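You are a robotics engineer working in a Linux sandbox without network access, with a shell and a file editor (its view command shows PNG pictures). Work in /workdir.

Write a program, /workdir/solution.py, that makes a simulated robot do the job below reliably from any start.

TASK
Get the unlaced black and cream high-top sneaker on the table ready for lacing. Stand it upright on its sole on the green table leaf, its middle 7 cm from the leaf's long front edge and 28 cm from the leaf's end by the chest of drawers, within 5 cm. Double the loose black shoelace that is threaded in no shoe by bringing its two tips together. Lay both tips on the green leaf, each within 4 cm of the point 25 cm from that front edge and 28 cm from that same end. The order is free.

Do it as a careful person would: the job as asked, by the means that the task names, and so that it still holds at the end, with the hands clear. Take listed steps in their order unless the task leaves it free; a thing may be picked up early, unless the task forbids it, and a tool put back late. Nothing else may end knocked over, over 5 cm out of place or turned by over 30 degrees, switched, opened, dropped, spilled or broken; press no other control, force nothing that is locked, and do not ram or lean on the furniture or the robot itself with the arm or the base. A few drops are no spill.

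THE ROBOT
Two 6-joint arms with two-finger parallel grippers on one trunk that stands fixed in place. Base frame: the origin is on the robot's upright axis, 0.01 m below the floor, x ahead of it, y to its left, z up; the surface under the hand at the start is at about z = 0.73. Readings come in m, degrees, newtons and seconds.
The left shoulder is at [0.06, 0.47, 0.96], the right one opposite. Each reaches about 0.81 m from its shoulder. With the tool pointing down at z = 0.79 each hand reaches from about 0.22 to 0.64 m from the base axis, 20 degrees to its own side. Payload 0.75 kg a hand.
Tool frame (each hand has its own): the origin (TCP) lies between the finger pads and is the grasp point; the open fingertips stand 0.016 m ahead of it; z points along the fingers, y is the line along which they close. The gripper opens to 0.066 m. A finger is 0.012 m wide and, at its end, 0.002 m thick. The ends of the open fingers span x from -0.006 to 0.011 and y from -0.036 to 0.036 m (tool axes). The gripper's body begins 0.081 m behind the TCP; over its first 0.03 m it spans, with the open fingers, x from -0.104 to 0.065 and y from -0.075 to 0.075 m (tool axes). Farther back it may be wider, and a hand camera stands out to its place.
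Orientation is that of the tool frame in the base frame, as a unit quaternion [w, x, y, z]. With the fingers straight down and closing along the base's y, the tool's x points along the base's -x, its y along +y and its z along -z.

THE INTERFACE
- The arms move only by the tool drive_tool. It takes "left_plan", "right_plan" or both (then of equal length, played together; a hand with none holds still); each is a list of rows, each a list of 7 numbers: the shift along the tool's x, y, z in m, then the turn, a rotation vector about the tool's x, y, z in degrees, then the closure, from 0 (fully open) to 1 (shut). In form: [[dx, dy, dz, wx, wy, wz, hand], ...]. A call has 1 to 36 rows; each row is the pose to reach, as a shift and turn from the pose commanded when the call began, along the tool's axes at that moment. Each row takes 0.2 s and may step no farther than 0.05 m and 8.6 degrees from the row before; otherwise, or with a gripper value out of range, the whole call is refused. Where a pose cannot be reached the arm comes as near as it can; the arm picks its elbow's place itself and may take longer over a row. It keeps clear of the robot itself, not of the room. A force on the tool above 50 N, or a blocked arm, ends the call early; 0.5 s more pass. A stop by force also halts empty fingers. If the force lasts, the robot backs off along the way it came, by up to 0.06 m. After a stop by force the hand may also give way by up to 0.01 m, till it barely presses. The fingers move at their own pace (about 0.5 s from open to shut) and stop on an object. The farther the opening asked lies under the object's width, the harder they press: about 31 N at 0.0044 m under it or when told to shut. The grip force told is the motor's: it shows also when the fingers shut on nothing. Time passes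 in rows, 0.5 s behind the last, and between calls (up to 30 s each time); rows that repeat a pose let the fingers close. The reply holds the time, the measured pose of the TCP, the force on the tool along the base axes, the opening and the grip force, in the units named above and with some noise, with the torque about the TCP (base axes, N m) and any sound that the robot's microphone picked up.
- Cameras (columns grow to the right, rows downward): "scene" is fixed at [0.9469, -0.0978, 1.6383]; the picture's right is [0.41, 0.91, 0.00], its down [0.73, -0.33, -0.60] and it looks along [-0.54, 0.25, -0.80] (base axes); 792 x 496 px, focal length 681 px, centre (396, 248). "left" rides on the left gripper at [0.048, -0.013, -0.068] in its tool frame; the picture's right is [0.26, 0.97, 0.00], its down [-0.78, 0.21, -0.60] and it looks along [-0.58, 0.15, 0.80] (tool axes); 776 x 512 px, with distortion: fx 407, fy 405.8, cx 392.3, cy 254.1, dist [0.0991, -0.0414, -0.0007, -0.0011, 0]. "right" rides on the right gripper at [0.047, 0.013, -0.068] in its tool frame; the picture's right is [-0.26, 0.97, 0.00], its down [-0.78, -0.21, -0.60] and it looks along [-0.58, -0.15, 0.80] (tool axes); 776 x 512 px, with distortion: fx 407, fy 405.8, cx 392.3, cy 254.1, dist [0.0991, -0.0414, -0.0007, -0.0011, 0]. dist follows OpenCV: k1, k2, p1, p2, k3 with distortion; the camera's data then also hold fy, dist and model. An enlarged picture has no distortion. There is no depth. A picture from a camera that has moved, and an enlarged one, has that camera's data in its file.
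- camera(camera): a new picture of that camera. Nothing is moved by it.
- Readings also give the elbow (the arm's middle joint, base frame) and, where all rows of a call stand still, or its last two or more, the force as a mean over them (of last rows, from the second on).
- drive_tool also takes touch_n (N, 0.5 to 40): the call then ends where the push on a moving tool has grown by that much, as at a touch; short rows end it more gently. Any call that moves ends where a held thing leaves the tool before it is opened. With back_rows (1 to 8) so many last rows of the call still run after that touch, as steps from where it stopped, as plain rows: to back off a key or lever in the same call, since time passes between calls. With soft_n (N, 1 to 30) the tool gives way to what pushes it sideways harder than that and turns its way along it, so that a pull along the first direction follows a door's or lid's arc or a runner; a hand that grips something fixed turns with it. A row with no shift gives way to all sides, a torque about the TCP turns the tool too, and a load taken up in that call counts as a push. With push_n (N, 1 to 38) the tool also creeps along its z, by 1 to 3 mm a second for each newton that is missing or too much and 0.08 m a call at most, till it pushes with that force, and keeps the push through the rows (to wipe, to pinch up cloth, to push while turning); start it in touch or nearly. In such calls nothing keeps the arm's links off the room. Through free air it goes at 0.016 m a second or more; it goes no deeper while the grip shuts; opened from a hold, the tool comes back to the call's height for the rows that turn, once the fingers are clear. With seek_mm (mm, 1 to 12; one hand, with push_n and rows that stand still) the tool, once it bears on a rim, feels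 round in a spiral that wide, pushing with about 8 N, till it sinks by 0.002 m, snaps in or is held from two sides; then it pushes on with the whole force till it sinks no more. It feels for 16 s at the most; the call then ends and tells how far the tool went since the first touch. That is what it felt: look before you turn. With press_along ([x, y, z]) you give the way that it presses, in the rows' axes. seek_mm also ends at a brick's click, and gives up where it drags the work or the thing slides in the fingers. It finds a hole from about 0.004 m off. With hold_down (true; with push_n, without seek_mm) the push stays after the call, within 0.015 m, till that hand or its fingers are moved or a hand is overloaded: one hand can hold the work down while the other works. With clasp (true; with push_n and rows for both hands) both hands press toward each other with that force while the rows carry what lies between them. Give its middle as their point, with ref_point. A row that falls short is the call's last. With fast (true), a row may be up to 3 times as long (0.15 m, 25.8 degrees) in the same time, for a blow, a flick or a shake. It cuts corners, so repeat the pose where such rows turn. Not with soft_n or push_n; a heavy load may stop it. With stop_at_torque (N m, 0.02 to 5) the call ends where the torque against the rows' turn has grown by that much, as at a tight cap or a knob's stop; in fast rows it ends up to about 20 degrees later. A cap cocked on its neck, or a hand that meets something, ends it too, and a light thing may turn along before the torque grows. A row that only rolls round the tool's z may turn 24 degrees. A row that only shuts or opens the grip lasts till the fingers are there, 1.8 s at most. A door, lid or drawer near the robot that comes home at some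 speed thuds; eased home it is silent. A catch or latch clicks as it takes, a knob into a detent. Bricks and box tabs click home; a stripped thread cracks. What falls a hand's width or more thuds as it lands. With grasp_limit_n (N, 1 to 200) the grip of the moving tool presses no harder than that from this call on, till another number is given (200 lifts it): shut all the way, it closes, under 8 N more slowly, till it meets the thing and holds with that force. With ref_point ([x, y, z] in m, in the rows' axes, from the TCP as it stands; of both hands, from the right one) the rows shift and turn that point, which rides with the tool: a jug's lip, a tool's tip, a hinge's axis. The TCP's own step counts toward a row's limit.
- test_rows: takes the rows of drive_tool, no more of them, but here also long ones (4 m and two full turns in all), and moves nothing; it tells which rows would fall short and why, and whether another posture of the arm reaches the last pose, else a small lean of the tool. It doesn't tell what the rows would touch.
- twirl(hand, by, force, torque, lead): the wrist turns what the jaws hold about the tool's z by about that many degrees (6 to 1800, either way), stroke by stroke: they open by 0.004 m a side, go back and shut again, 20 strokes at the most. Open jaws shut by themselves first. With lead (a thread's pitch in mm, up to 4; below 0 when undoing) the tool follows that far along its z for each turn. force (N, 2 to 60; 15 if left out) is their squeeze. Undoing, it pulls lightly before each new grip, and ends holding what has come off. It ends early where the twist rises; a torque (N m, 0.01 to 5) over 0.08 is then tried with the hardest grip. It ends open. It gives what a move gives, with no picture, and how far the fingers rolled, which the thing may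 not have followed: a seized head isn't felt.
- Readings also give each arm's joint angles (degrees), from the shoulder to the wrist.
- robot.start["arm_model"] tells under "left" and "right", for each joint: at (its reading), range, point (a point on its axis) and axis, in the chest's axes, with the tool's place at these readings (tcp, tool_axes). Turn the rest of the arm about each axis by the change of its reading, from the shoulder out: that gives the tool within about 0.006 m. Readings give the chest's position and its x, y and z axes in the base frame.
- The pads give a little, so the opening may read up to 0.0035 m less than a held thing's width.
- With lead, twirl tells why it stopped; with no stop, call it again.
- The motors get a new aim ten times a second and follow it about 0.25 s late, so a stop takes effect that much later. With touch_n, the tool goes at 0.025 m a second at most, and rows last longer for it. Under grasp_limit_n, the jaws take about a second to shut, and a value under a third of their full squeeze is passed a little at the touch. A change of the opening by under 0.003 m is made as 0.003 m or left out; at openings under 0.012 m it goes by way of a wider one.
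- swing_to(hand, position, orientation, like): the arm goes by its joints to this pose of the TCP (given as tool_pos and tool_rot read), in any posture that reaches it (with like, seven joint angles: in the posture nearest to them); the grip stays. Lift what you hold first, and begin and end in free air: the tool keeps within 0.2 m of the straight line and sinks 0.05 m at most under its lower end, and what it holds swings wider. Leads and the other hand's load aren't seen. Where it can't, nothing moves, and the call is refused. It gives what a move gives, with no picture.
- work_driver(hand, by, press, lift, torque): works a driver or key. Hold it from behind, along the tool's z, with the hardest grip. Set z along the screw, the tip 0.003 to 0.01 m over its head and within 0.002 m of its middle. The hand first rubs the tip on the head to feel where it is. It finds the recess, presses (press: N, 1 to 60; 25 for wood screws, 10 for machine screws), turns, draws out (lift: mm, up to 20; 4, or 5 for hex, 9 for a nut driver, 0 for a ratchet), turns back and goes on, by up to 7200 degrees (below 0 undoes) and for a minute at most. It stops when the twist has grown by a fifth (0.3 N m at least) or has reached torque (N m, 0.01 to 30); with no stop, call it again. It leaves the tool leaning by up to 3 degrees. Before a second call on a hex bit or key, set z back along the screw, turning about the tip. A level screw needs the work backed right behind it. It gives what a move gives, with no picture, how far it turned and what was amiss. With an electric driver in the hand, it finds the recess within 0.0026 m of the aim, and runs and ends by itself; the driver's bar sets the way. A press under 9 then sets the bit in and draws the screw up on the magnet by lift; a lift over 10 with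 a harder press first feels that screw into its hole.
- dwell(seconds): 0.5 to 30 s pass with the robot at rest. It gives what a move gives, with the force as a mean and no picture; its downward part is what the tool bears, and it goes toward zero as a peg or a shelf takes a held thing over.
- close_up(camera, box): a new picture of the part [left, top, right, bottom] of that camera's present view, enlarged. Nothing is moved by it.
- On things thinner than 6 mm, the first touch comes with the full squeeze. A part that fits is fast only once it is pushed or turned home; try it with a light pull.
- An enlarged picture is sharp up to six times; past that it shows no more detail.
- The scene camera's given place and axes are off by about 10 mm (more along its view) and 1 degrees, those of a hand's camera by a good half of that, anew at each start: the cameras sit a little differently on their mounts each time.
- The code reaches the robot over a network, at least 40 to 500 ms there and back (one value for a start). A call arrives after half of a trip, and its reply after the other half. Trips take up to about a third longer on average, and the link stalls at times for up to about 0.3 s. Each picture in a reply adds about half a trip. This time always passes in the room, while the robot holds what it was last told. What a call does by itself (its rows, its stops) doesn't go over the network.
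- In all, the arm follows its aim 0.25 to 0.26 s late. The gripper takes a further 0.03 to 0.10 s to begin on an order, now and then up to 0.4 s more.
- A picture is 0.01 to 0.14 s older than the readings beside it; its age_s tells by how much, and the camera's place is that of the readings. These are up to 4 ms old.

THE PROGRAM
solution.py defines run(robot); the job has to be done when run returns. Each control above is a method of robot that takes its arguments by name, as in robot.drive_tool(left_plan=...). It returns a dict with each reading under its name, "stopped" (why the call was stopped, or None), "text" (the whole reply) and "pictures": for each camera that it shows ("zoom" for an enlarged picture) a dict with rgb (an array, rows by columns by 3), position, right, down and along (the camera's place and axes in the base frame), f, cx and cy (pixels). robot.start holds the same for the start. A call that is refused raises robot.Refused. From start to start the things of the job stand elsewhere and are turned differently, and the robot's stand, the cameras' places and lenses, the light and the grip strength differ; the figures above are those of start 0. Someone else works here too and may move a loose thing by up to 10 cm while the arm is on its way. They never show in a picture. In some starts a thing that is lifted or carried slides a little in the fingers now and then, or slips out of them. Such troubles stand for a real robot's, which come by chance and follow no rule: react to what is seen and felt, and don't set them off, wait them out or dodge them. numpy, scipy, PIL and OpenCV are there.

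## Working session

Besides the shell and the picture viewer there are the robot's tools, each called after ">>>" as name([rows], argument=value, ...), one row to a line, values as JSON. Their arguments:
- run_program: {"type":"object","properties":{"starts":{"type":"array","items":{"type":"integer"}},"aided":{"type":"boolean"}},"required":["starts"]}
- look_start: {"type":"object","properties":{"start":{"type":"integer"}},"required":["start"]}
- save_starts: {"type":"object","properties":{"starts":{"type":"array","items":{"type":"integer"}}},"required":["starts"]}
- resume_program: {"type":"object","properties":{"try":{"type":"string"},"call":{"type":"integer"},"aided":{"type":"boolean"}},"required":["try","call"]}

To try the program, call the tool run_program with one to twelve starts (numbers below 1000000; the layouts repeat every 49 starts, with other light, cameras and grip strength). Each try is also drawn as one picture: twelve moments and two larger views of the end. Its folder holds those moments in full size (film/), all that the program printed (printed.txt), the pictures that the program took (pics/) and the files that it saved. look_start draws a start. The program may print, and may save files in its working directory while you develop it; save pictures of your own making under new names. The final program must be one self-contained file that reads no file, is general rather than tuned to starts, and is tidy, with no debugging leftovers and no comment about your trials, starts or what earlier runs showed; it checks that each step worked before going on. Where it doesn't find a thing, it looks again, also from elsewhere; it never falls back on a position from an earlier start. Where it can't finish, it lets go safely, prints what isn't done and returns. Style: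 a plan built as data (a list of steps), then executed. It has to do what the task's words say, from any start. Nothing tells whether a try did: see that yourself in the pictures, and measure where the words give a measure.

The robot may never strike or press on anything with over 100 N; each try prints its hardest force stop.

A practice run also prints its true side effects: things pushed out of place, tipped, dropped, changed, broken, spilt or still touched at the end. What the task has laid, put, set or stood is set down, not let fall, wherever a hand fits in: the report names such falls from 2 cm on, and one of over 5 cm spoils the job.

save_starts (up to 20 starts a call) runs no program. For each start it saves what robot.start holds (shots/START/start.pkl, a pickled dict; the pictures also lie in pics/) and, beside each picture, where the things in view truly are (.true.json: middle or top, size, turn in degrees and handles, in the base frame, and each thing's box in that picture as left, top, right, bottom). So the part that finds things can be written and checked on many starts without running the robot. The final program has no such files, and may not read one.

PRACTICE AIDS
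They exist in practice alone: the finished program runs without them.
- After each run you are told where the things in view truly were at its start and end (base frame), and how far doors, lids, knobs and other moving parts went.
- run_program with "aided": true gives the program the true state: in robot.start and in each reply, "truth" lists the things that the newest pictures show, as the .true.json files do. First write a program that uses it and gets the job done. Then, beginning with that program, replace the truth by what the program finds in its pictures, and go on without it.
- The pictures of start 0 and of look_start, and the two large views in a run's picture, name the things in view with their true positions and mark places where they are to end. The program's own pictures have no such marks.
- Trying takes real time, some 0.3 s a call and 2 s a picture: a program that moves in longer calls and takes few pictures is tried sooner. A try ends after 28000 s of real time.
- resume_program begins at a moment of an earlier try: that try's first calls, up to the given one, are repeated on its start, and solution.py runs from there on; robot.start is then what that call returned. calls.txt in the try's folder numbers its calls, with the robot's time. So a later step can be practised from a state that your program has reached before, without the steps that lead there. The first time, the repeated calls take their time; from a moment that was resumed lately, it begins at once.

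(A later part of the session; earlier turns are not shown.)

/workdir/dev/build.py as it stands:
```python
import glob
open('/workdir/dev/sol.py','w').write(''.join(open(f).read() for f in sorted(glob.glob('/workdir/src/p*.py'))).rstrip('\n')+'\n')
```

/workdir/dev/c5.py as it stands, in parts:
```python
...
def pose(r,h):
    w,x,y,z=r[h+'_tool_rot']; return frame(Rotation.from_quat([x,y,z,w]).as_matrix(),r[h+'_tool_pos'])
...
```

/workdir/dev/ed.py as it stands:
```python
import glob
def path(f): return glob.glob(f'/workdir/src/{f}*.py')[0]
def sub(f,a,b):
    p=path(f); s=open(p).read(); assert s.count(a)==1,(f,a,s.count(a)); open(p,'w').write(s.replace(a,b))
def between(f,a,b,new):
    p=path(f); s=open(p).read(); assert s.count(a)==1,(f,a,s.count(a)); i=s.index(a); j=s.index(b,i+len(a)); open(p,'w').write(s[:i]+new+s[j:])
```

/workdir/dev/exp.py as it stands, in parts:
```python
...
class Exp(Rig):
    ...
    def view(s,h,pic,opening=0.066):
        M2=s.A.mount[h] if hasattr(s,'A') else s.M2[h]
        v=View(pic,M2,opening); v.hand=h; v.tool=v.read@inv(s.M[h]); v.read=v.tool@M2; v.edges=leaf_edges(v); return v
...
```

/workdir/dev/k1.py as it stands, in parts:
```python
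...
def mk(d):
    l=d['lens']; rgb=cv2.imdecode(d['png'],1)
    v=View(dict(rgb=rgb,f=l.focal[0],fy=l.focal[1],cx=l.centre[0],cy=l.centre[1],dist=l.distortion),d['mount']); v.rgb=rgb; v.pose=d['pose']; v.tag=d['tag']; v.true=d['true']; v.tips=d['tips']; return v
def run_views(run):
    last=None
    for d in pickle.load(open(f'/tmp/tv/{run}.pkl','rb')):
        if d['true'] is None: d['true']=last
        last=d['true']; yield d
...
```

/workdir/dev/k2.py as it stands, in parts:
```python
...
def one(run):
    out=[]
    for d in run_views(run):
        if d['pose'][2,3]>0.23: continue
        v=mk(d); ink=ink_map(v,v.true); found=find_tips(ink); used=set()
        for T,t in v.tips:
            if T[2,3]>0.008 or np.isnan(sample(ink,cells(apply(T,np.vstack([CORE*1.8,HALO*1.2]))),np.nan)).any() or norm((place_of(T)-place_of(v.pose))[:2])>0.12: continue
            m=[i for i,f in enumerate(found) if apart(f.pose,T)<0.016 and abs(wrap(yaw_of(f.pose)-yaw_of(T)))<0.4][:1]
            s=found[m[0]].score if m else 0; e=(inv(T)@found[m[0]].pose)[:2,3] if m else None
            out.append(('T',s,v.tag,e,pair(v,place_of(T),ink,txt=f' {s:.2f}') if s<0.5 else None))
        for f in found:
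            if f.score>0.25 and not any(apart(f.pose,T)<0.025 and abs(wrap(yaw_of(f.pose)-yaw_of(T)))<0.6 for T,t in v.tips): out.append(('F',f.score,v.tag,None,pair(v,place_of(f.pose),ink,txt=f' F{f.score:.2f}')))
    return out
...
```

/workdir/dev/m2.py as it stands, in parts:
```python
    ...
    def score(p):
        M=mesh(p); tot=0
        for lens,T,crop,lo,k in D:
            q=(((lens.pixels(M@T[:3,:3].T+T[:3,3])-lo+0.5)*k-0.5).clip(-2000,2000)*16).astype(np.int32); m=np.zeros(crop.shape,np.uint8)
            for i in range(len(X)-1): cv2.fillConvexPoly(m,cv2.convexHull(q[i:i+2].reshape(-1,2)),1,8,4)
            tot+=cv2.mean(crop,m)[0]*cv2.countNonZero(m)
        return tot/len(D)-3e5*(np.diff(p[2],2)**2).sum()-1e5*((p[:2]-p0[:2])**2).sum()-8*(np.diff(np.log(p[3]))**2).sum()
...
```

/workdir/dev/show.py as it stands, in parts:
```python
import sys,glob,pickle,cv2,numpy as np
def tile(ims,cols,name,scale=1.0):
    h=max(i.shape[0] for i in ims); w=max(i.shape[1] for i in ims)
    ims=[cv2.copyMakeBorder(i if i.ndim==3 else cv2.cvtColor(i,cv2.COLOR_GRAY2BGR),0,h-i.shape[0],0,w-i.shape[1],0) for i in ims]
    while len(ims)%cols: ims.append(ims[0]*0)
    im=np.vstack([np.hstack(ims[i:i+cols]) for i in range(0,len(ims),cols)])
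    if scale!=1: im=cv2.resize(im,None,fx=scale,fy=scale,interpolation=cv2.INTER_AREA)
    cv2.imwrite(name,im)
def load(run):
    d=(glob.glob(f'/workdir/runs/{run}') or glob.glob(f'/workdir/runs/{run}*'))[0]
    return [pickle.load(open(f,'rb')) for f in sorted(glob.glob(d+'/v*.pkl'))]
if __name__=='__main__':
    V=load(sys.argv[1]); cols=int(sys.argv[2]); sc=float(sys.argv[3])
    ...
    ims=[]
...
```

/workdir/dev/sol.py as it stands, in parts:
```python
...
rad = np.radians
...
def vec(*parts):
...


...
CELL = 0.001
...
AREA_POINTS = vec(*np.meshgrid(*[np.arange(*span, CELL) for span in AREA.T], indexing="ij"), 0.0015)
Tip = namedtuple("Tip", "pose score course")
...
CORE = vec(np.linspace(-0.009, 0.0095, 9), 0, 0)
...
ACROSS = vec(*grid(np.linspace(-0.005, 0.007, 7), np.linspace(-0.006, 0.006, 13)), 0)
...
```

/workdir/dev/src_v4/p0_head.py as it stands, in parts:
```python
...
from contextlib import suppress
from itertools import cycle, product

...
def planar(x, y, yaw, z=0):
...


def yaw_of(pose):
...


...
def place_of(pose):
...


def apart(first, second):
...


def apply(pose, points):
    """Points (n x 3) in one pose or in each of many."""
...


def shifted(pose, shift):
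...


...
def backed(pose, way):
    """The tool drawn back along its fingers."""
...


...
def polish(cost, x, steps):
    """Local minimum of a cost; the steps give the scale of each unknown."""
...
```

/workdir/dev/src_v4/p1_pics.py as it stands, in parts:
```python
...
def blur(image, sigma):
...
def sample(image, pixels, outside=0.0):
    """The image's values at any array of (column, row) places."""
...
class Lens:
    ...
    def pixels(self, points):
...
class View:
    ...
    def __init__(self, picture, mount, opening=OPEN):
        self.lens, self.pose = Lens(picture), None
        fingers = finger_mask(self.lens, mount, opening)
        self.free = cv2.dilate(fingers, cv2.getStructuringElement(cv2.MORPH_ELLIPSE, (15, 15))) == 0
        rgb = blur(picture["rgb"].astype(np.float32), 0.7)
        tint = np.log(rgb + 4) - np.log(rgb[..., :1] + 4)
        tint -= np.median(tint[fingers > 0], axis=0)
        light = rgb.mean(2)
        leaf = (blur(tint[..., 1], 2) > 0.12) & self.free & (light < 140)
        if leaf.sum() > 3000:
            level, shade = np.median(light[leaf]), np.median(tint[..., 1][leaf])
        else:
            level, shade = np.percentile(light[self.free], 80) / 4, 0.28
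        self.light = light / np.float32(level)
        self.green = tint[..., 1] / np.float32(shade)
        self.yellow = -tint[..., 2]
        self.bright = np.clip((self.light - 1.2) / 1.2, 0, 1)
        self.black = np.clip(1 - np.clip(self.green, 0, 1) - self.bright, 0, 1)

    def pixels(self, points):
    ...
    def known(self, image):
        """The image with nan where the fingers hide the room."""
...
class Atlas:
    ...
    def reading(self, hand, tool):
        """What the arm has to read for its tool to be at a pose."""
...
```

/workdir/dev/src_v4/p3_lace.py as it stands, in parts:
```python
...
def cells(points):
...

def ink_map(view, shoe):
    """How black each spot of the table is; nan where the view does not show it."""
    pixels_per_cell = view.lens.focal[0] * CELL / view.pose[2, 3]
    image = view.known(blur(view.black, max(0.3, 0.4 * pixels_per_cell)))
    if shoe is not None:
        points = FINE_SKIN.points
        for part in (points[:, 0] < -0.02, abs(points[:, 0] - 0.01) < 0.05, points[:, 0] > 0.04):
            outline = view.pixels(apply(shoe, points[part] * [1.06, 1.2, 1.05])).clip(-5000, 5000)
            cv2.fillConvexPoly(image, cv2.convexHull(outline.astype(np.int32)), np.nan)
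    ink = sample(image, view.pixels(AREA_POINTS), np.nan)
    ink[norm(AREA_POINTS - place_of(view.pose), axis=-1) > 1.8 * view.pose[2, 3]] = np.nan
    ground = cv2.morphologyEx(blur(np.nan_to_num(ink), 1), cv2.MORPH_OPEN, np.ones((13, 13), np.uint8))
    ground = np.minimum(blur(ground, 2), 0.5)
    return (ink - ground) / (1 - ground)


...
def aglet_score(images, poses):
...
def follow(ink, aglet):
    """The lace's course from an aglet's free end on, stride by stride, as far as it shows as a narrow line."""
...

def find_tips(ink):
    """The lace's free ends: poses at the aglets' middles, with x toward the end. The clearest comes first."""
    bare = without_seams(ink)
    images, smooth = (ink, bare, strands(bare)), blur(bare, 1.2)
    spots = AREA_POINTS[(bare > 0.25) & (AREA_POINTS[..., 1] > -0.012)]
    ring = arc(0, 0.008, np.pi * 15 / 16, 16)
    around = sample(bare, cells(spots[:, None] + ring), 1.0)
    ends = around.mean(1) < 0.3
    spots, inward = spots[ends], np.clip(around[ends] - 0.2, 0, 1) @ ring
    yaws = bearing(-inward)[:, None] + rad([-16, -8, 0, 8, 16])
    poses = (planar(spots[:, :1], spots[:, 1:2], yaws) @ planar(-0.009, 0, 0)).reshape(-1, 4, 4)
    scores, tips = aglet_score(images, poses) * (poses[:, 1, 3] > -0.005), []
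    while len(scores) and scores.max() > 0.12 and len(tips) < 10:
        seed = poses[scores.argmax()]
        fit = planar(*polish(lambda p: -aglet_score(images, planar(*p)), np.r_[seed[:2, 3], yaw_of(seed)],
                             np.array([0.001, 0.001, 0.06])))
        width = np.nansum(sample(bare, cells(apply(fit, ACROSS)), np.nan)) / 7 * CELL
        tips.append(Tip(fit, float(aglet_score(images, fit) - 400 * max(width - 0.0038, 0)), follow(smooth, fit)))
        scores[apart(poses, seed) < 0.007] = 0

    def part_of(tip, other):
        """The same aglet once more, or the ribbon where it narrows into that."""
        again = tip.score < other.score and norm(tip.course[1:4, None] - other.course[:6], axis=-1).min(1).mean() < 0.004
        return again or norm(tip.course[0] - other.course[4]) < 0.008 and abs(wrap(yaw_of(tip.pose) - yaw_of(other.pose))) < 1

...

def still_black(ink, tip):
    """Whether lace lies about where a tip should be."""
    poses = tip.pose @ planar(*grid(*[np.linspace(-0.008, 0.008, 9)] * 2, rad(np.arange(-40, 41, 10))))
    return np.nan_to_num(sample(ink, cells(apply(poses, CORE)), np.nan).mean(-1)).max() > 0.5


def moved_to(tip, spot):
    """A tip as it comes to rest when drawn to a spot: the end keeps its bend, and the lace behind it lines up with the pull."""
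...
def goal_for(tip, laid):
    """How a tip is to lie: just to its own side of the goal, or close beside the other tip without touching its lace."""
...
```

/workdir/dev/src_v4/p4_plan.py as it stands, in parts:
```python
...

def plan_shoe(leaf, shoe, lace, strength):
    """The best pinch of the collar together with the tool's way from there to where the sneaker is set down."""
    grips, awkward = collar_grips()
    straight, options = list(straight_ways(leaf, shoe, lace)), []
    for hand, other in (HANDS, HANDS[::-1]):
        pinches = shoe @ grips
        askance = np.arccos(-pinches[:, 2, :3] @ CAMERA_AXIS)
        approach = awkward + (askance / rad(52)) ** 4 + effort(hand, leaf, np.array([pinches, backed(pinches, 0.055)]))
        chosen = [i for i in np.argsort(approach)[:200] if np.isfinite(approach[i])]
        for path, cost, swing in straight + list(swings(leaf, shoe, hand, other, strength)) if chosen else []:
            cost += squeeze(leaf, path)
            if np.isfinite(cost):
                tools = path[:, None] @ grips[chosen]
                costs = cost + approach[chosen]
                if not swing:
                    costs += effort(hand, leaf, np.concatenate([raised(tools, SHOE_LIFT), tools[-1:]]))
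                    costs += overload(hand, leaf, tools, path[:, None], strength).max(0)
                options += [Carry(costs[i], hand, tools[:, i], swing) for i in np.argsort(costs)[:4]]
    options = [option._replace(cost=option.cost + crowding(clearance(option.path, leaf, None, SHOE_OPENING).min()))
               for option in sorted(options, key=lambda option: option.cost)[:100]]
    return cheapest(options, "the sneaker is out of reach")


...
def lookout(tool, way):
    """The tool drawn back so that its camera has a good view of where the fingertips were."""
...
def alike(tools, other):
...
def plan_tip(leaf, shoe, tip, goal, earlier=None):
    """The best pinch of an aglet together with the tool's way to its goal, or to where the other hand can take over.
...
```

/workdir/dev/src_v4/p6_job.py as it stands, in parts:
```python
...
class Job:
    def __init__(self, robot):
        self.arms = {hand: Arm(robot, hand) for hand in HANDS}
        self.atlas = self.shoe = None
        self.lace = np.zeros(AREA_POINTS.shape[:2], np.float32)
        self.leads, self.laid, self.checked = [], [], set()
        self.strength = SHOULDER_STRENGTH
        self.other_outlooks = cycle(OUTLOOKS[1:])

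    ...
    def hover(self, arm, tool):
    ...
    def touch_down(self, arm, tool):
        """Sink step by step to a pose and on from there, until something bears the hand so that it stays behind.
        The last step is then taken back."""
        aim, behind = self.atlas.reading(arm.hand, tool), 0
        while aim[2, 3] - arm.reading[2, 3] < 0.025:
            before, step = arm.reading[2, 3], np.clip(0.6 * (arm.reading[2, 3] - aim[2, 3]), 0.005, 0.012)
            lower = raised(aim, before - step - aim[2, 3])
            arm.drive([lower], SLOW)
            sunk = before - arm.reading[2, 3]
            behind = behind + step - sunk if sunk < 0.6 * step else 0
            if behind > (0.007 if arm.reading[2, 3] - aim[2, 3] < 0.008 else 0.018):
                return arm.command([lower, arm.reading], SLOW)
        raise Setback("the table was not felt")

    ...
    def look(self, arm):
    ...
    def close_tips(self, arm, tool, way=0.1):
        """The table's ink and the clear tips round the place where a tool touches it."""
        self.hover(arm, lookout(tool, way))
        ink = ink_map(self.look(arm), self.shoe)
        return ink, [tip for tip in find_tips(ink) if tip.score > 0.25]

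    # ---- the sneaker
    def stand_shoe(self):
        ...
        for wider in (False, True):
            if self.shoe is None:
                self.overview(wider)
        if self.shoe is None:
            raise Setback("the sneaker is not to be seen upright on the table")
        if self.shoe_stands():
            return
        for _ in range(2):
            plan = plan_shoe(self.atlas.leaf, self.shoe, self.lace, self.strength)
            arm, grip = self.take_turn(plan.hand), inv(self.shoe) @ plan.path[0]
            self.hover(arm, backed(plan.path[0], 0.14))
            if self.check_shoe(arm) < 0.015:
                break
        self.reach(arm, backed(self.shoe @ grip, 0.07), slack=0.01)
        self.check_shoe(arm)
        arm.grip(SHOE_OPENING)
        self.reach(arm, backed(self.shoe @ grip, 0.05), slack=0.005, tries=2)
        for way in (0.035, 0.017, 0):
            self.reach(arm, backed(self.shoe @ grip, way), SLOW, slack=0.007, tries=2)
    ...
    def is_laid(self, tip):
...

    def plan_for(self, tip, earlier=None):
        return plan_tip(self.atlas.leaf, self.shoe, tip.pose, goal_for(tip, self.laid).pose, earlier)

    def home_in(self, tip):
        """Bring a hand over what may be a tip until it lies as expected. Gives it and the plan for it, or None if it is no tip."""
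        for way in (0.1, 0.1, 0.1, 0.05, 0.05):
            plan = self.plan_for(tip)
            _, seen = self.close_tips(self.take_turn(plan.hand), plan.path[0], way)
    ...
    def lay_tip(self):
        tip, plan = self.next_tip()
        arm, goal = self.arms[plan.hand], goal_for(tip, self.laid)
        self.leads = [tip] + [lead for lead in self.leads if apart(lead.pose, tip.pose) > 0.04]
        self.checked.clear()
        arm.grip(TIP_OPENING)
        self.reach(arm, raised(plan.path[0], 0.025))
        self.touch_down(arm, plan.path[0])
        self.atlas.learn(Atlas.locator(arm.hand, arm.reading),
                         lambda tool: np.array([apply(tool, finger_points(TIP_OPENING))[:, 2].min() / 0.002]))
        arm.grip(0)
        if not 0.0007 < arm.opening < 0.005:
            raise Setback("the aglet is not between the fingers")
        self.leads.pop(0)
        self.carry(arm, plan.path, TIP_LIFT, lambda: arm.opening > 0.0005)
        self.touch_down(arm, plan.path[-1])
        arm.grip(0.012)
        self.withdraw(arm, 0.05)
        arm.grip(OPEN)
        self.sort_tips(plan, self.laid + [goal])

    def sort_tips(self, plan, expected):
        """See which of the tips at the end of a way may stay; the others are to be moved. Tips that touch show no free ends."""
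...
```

View /workdir/dev/out/a.png

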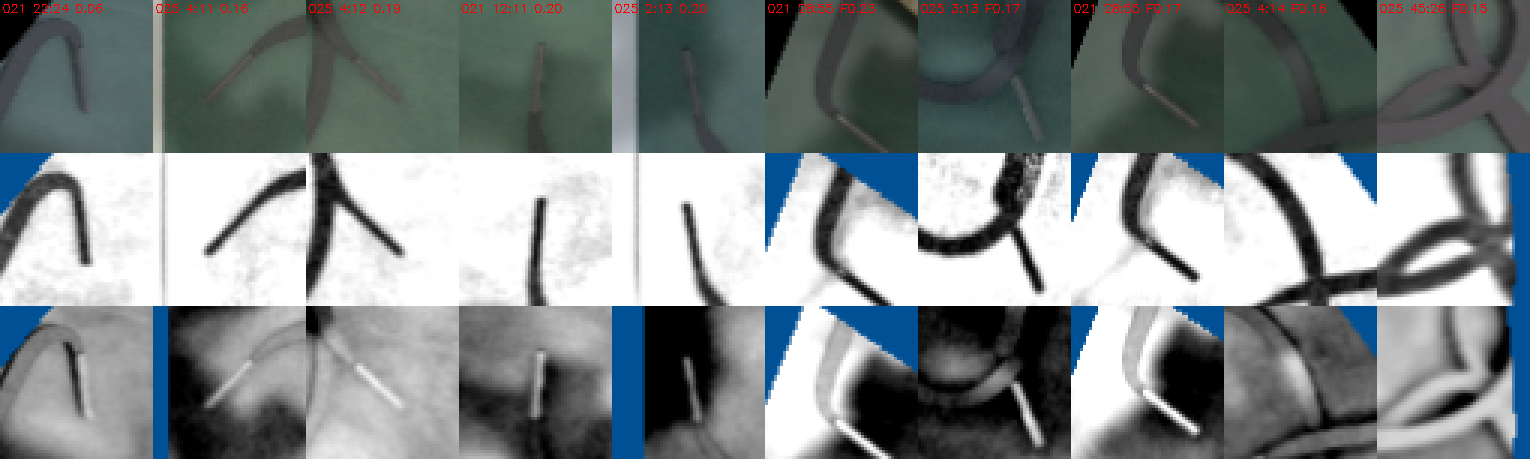

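```bash
cd /workdir/dev; cat > k8.py <<'E'
from k1 import *
from multiprocessing import Pool
def one(run):
    out=[]
    for d in run_views(run):
        v=mk(d); rgb=blur(v.rgb.astype(np.float32),0.7); light=rgb.mean(2); level=np.median(light/np.maximum(v.light,1e-3))
        tint=np.log(rgb+4)-np.log(rgb[...,:1]+4); tint-=np.median(tint[~v.free],axis=0)
        leaf=(blur(tint[...,1],2)>0.12)&v.free&(light<140)
        out.append((leaf.sum(),level,*(np.percentile(light[v.free],[80,90,97])/level),np.median(light[~v.free])/level,d['pose'][2,3],v.tag))
    return out
if __name__=='__main__':
    R=sum(Pool(2).map(one,[f[8:-4] for f in sorted(glob.glob('/tmp/tv/*.pkl')) if f[8:]>='021']),[])
    A=np.array([r[:-1] for r in R]); np.set_printoptions(precision=2,suppress=True,linewidth=150)
    print(len(A)); print(np.percentile(A[A[:,0]>40000],[0,5,25,50,75,95,100],axis=0))
    for r in sorted(R)[:40:2]: print(np.array(r[:-1]),r[-1])
E
OMP_NUM_THREADS=1 python3 k8.py
```

```text
763
[[ 40027.       22.71      1.1       1.28      1.82      0.39      0.09]
 [ 56306.5      36.92      2.29      3.1       3.41      0.49      0.16]
 [ 77338.75     47.02      3.34      3.76      3.91      0.58      0.26]
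 [ 98443.       52.61      3.8       4.03      4.18      0.64      0.52]
 [117985.5      59.18      4.12      4.3       4.45      0.76      0.53]
 [155122.45     69.61      5.2       5.37      5.51      0.88      0.54]
 [200489.      100.03      8.35      8.69      9.15      1.18      0.56]]
[6402.     53.6     3.82    3.9     4.07    0.53    0.25] 025_start36:12
[8736.     77.62    2.36    2.43    2.59    0.36    0.26] 021_start18:11
[12722.      74.46     3.34     3.39     3.42     0.58     0.25] 021_start20:12
[19959.      49.04     4.52     4.56     4.64     0.72     0.16] 023_start48:19
[21411.      50.46     3.45     4.03     4.11     0.5      0.26] 025_start36:6
[23336.      54.1      3.68     4.02     4.09     0.6      0.27] 021_start1:12
[27240.      62.43     3.64     3.82     3.88     0.59     0.32] 021_start20:11
[29051.      41.7      4.43     4.59     4.72     0.71     0.45] 025_start45:119
[29442.      38.13     5.89     5.98     6.07     0.79     0.26] 021_start48:6
[30291.      48.37     4.08     4.43     4.51     0.55     0.28] 021_start1:24
[31781.      59.38     3.97     4.04     4.11     0.5      0.24] 023_start18:12
[34914.      51.88     4.57     4.7      4.84     0.64     0.26] 023_start35:12
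[36415.      73.26     1.6      1.82     2.67     0.71     0.32] 021_start28:17
[38331.      42.78     4.65     4.98     5.13     0.68     0.28] 021_start1:48
[39543.      55.12     4.18     4.28     4.34     0.65     0.26] 021_start48:18
[40699.      57.72     3.62     3.91     4.02     0.48     0.26] 021_start30:6
[42703.      79.12     1.61     2.7      2.96     0.74     0.26] 021_start18:36
[42825.      35.27     5.05     5.45     5.58     0.76     0.27] 021_start5:6
[43906.      52.74     4.24     4.33     4.37     0.59     0.25] 023_start48:6
[45637.      39.48     4.49     4.79     4.93     0.55     0.26] 021_start30:24
```

```bash
cd /workdir/dev; cat > e1.py <<'E'
from ed import *
sub('p1','leaf.sum() > 3000','leaf.sum() > 25000')
sub('p1','np.percentile(light[self.free], 80) / 4,','np.percentile(light[self.free], 97) / 4.2,')
sub('p3','''def ink_map(view, shoe):
    """How black each spot of the table is; nan where the view does not show it."""
    pixels_per_cell = view.lens.focal[0] * CELL / view.pose[2, 3]
    image = view.known(blur(view.black, max(0.3, 0.4 * pixels_per_cell)))
''','''def cell_blur(view, image):
    return blur(image, max(0.3, 0.4 * view.lens.focal[0] * CELL / view.pose[2, 3]))


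def ink_map(view, shoe):
    """How black each spot of the table is; nan where the view does not show it."""
    image = view.known(cell_blur(view, view.black))
''')
between('p3','def find_tips(ink):','    bare = without','''def peaks(score, poses, least):
    """The poses on the table, polished, at which a score has its highest peaks."""
    scores, found = score(poses), []
    while len(scores) and scores.max() > least and len(found) < 10:
        seed = poses[scores.argmax()]
        found.append(planar(*polish(lambda p: -score(planar(*p)), np.r_[seed[:2, 3], yaw_of(seed)], np.array([0.001, 0.001, 0.06]))))
        scores[apart(poses, seed) < 0.007] = 0
    return found


def find_tips(ink):
    """The lace's free ends: poses at the aglets' middles, with x toward the end. The clearest comes first."""
''')
between('p3','    scores, tips = aglet_score(images, poses)','\n    def part_of','''    tips = []
    for fit in peaks(partial(aglet_score, images), poses[poses[:, 1, 3] > -0.005], 0.12):
        width = np.nansum(sample(bare, cells(apply(fit, ACROSS)), np.nan)) / 7 * CELL
        tips.append(Tip(fit, float(aglet_score(images, fit) - 400 * max(width - 0.0038, 0)), follow(smooth, fit)))
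''')
sub('p0','from itertools','from functools import partial\nfrom itertools')
sub('p3','def still_black(ink, tip):','''def glint_score(tone, poses):
    """How much lighter a bar of an aglet's size is, in each of its thirds, than what lies beside and beyond it."""
    def mean(along, aside=0):
        return sample(tone, cells(apply(poses, vec(along, aside, 0))), np.nan).mean(-1)

    thirds = np.linspace(-0.009, 0.009, 12).reshape(3, 4)
    core, left, right = np.array([[mean(third, aside) for third in thirds] for aside in (0, 0.0028, -0.0028)])
    ridge = (core - np.maximum(left, right)).min(0)
    ends = np.minimum(core[0] - mean([-0.016, -0.014]), core[2] - mean([0.014, 0.016]))
    return np.nan_to_num(0.7 * np.minimum(ridge, ends) + 0.15 * (ridge + ends))


def find_glints(view, ink):
    """Aglets on the leaf, told from close by through their metal sheen, also where they touch the lace."""
    def inked(pose, points):
        return sample(smooth, cells(apply(pose, points))).mean()

    tone = sample(cell_blur(view, np.log(view.light + 0.1) - 0.42 * view.green), view.pixels(AREA_POINTS))
    smooth, spots = blur(np.nan_to_num(ink), 1.2), AREA_POINTS[(ink > 0.15) & (tone - blur(tone, 3) > 0.05)]
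    tone[np.isnan(ink) | (abs(AREA_POINTS[..., 0] - 0.15) > 0.141) | (AREA_POINTS[..., 1] < 0.004)] = np.nan
    poses = planar(spots[:, :1], spots[:, 1:2], rad(np.arange(0, 180, 8))).reshape(-1, 4, 4)
    fits = [max(fit, fit @ planar(0, 0, np.pi), key=lambda pose: inked(pose, CORE / 2 - [0.018, 0, 0]))
            for fit in peaks(partial(glint_score, tone), poses, 0.19) if inked(fit, CORE) > 0.35]
    return [Tip(fit, float(glint_score(tone, fit)), follow(smooth, fit)) for fit in fits]


def clear_tips(view, ink):
    """The tips that a close view shows beyond doubt."""
    tips = [tip for tip in find_tips(ink) if tip.score > 0.25]
    for glint in find_glints(view, ink):
        if all(norm(tip.course[:5] - place_of(glint.pose), axis=1).min() > 0.005 for tip in tips):
            tips.append(glint)
    return tips


def still_black(ink, tip):''')
sub('p6','''        ink = ink_map(self.look(arm), self.shoe)
        return ink, [tip for tip in find_tips(ink) if tip.score > 0.25]
''','''        view = self.look(arm)
        ink = ink_map(view, self.shoe)
        return ink, clear_tips(view, ink)
''')
sub('p6','''    def plan_for(self, tip, earlier=None):
        return plan_tip(self.atlas.leaf, self.shoe, tip.pose, goal_for(tip, self.laid).pose, earlier)
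''','''    def plan_for(self, tip, earlier=None):
        """A tip that has sprung back from where it was let go is taken about that much beyond its goal."""
        goal = goal_for(tip, self.laid).pose
        if self.released and not self.is_laid(self.released) and apart(tip.pose, self.released.pose) < 0.09:
            goal = shifted(goal, 0.8 * (place_of(self.released.pose) - place_of(tip.pose)))
        return plan_tip(self.atlas.leaf, self.shoe, tip.pose, goal, earlier)
''')
sub('p6','self.atlas = self.shoe = None','self.atlas = self.shoe = self.released = None')
sub('p6','arm, goal = self.arms[plan.hand], goal_for(tip, self.laid)','arm = self.arms[plan.hand]')
sub('p6','''        self.sort_tips(plan, self.laid + [goal])
''','''        self.released = moved_to(tip, place_of(plan.path[-1] @ inv(plan.path[0]) @ tip.pose)[:2])
        self.sort_tips(plan, self.laid + [self.released])
''')
sub('p6','''        aim, behind = self.atlas.reading(arm.hand, tool), 0
''','''        aim, behind, free_force = self.atlas.reading(arm.hand, tool), 0, np.inf
''')
sub('p6','''            behind = behind + step - sunk if sunk < 0.6 * step else 0
            if behind > (0.007 if arm.reading[2, 3] - aim[2, 3] < 0.008 else 0.018):
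''','''            behind, free_force = (behind + step - sunk, free_force) if sunk < 0.6 * step else (0, arm.force[2])
            if arm.force[2] - free_force > 12 or behind > (0.007 if arm.reading[2, 3] - aim[2, 3] < 0.008 else 0.018):
''')
sub('p6','''            plan = plan_shoe(self.atlas.leaf, self.shoe, self.lace, self.strength)
''','''            plan = plan_shoe(self.atlas.leaf, self.shoe, self.lace, self.strength, self.pinches)
            self.pinches.append(plan.path[0])
''')
sub('p6','self.hover(arm, backed(plan.path[0], 0.14))','self.hover(arm, lookout(plan.path[0], 0.14))')
sub('p6','self.leads, self.laid, self.checked = [], [], set()','self.leads, self.laid, self.pinches, self.checked = [], [], [], set()')
sub('p4','''def plan_shoe(leaf, shoe, lace, strength):
    """The best pinch of the collar together with the tool's way from there to where the sneaker is set down."""
''','''def plan_shoe(leaf, shoe, lace, strength, tried):
    """The best pinch of the collar together with the tool's way from there to where the sneaker is set down.
    Pinches like those already tried are avoided."""
''')
sub('p4','''        chosen = [i for i in np.argsort(approach)''','''        approach += 3 * sum(alike(pinches, pinch) for pinch in tried)
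        chosen = [i for i in np.argsort(approach)''')
E
python3 e1.py && python3 build.py; sed -i 's/found=find_tips(ink)/found=clear_tips(v,ink)/' k2.py; time OMP_NUM_THREADS=1 python3 k2.py 021; cat m0.py m4.py | head -60
```

```text
181 [0.   0.3  0.5  0.68 0.79] []
[-0.48868294 -0.30652594] [3.05421704 2.85114938]
# collect views with true shoe poses
from v2 import *
import glob,u1
out=[]
def keep(v,T,tag):
    c=v.pixels(apply(T,[[-0.08,0,0.12]]))[0]
    if not(0<c[0]<v.lens.shape[1] and -50<c[1]<v.lens.shape[0]): return
    rel=inv(T)@v.pose
    if any(o['tag'].split(':')[0]==tag.split(':')[0] and apart(o['rel'],rel)<0.02 for o in out): return
    out.append(dict(tag=tag,rel=rel,png=cv2.imencode('.png',v.rgb)[1],lens=v.lens,pose=v.pose,true=T,mount=v.mount,hand=v.hand))
for f in sorted(glob.glob('/workdir/runs/0[12]*/log.pkl')):
    run=f.split('/')[-2]
    if run<'011': continue
    try:
        for v in views_of(run)[0]:
            if v.true is not None: keep(v,v.true,f'{run}:{v.n}')
            if v.n>32: break
    except Exception as e: print(run,repr(e))
for s in u1.S:
    try:
        T=u1.true_shoe(s); T[2,3]=0
        for k,v in enumerate(u1.solve(s)[0]): v.mount=v.m; keep(v,T,f'007_{s}:{k+1}')
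    except Exception as e: print(s,repr(e))
print(len(out))
pickle.dump(out,open('/tmp/views.pkl','wb'))
from m2 import *
import sol_old,sol,sys
rng=np.random.default_rng(0); E={'old':[],'new':[]}; groups={}
def err(T,S): D=inv(T@COLLAR)@S@COLLAR; return np.r_[D[:2,3]*1000,np.degrees(yaw_of(D))]
np.set_printoptions(precision=1)
for v in load():
    d=norm(v.rel[:3,3]-[-0.08,0,0.14]); run,n=v.tag.split(':')
    if int(n)<=4: groups.setdefault(run,[]).append(v)
    if d>0.27 or v.pose[2,3]<0.18 or v.pose[2,3]>0.42: continue
    S=v.true@planar(*rng.normal(0,[0.004,0.004,0.03])); x,y,yaw=*S[:2,3],yaw_of(S); g=[v],x+np.linspace(-0.03,0.03,7),y+np.linspace(-0.03,0.03,7),yaw+rad(np.linspace(-15,15,7))
    if 'old' in sys.argv: E['old'].append(err(v.true,sol_old.find_shoe(*g)[0]))
    r=find_shoe(*g,S); e=err(v.true,r[0]); E['new'].append(e)
    if norm(e[:2])>6 or r[1]<0.6 or r[2]<0.1: print(v.tag,f'd {d:.2f} fit {r[1]:.2f} seen {r[2]:.2f}',e)
for k,e in E.items():
    if e: print(k,len(e),np.mean(e,0),np.std(e,0),np.percentile(norm(np.array(e)[:,:2],axis=1),[50,90,100]))
E={'old':[],'new':[]}; t=time.time(); F=[]
for run,vs in groups.items():
    g=vs,np.arange(0.04,0.56,0.02),np.arange(0,0.52,0.02),rad(np.arange(0,360,15))
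    if 'old' in sys.argv: E['old'].append(err(vs[0].true,sol_old.find_shoe(*g)[0]))
    r=find_shoe(*g); E['new'].append(err(vs[0].true,r[0])); F.append(r[1:])
for k,e in E.items():
    if e: print(k,len(e),np.mean(e,0),np.std(e,0),np.percentile(norm(np.array(e)[:,:2],axis=1),[50,90,100]))
print(np.min(F,0)*100,np.max(F,0)*100,(time.time()-t)/len(groups))
real	0m43.399s
user	0m54.240s
sys	0m6.008s
```

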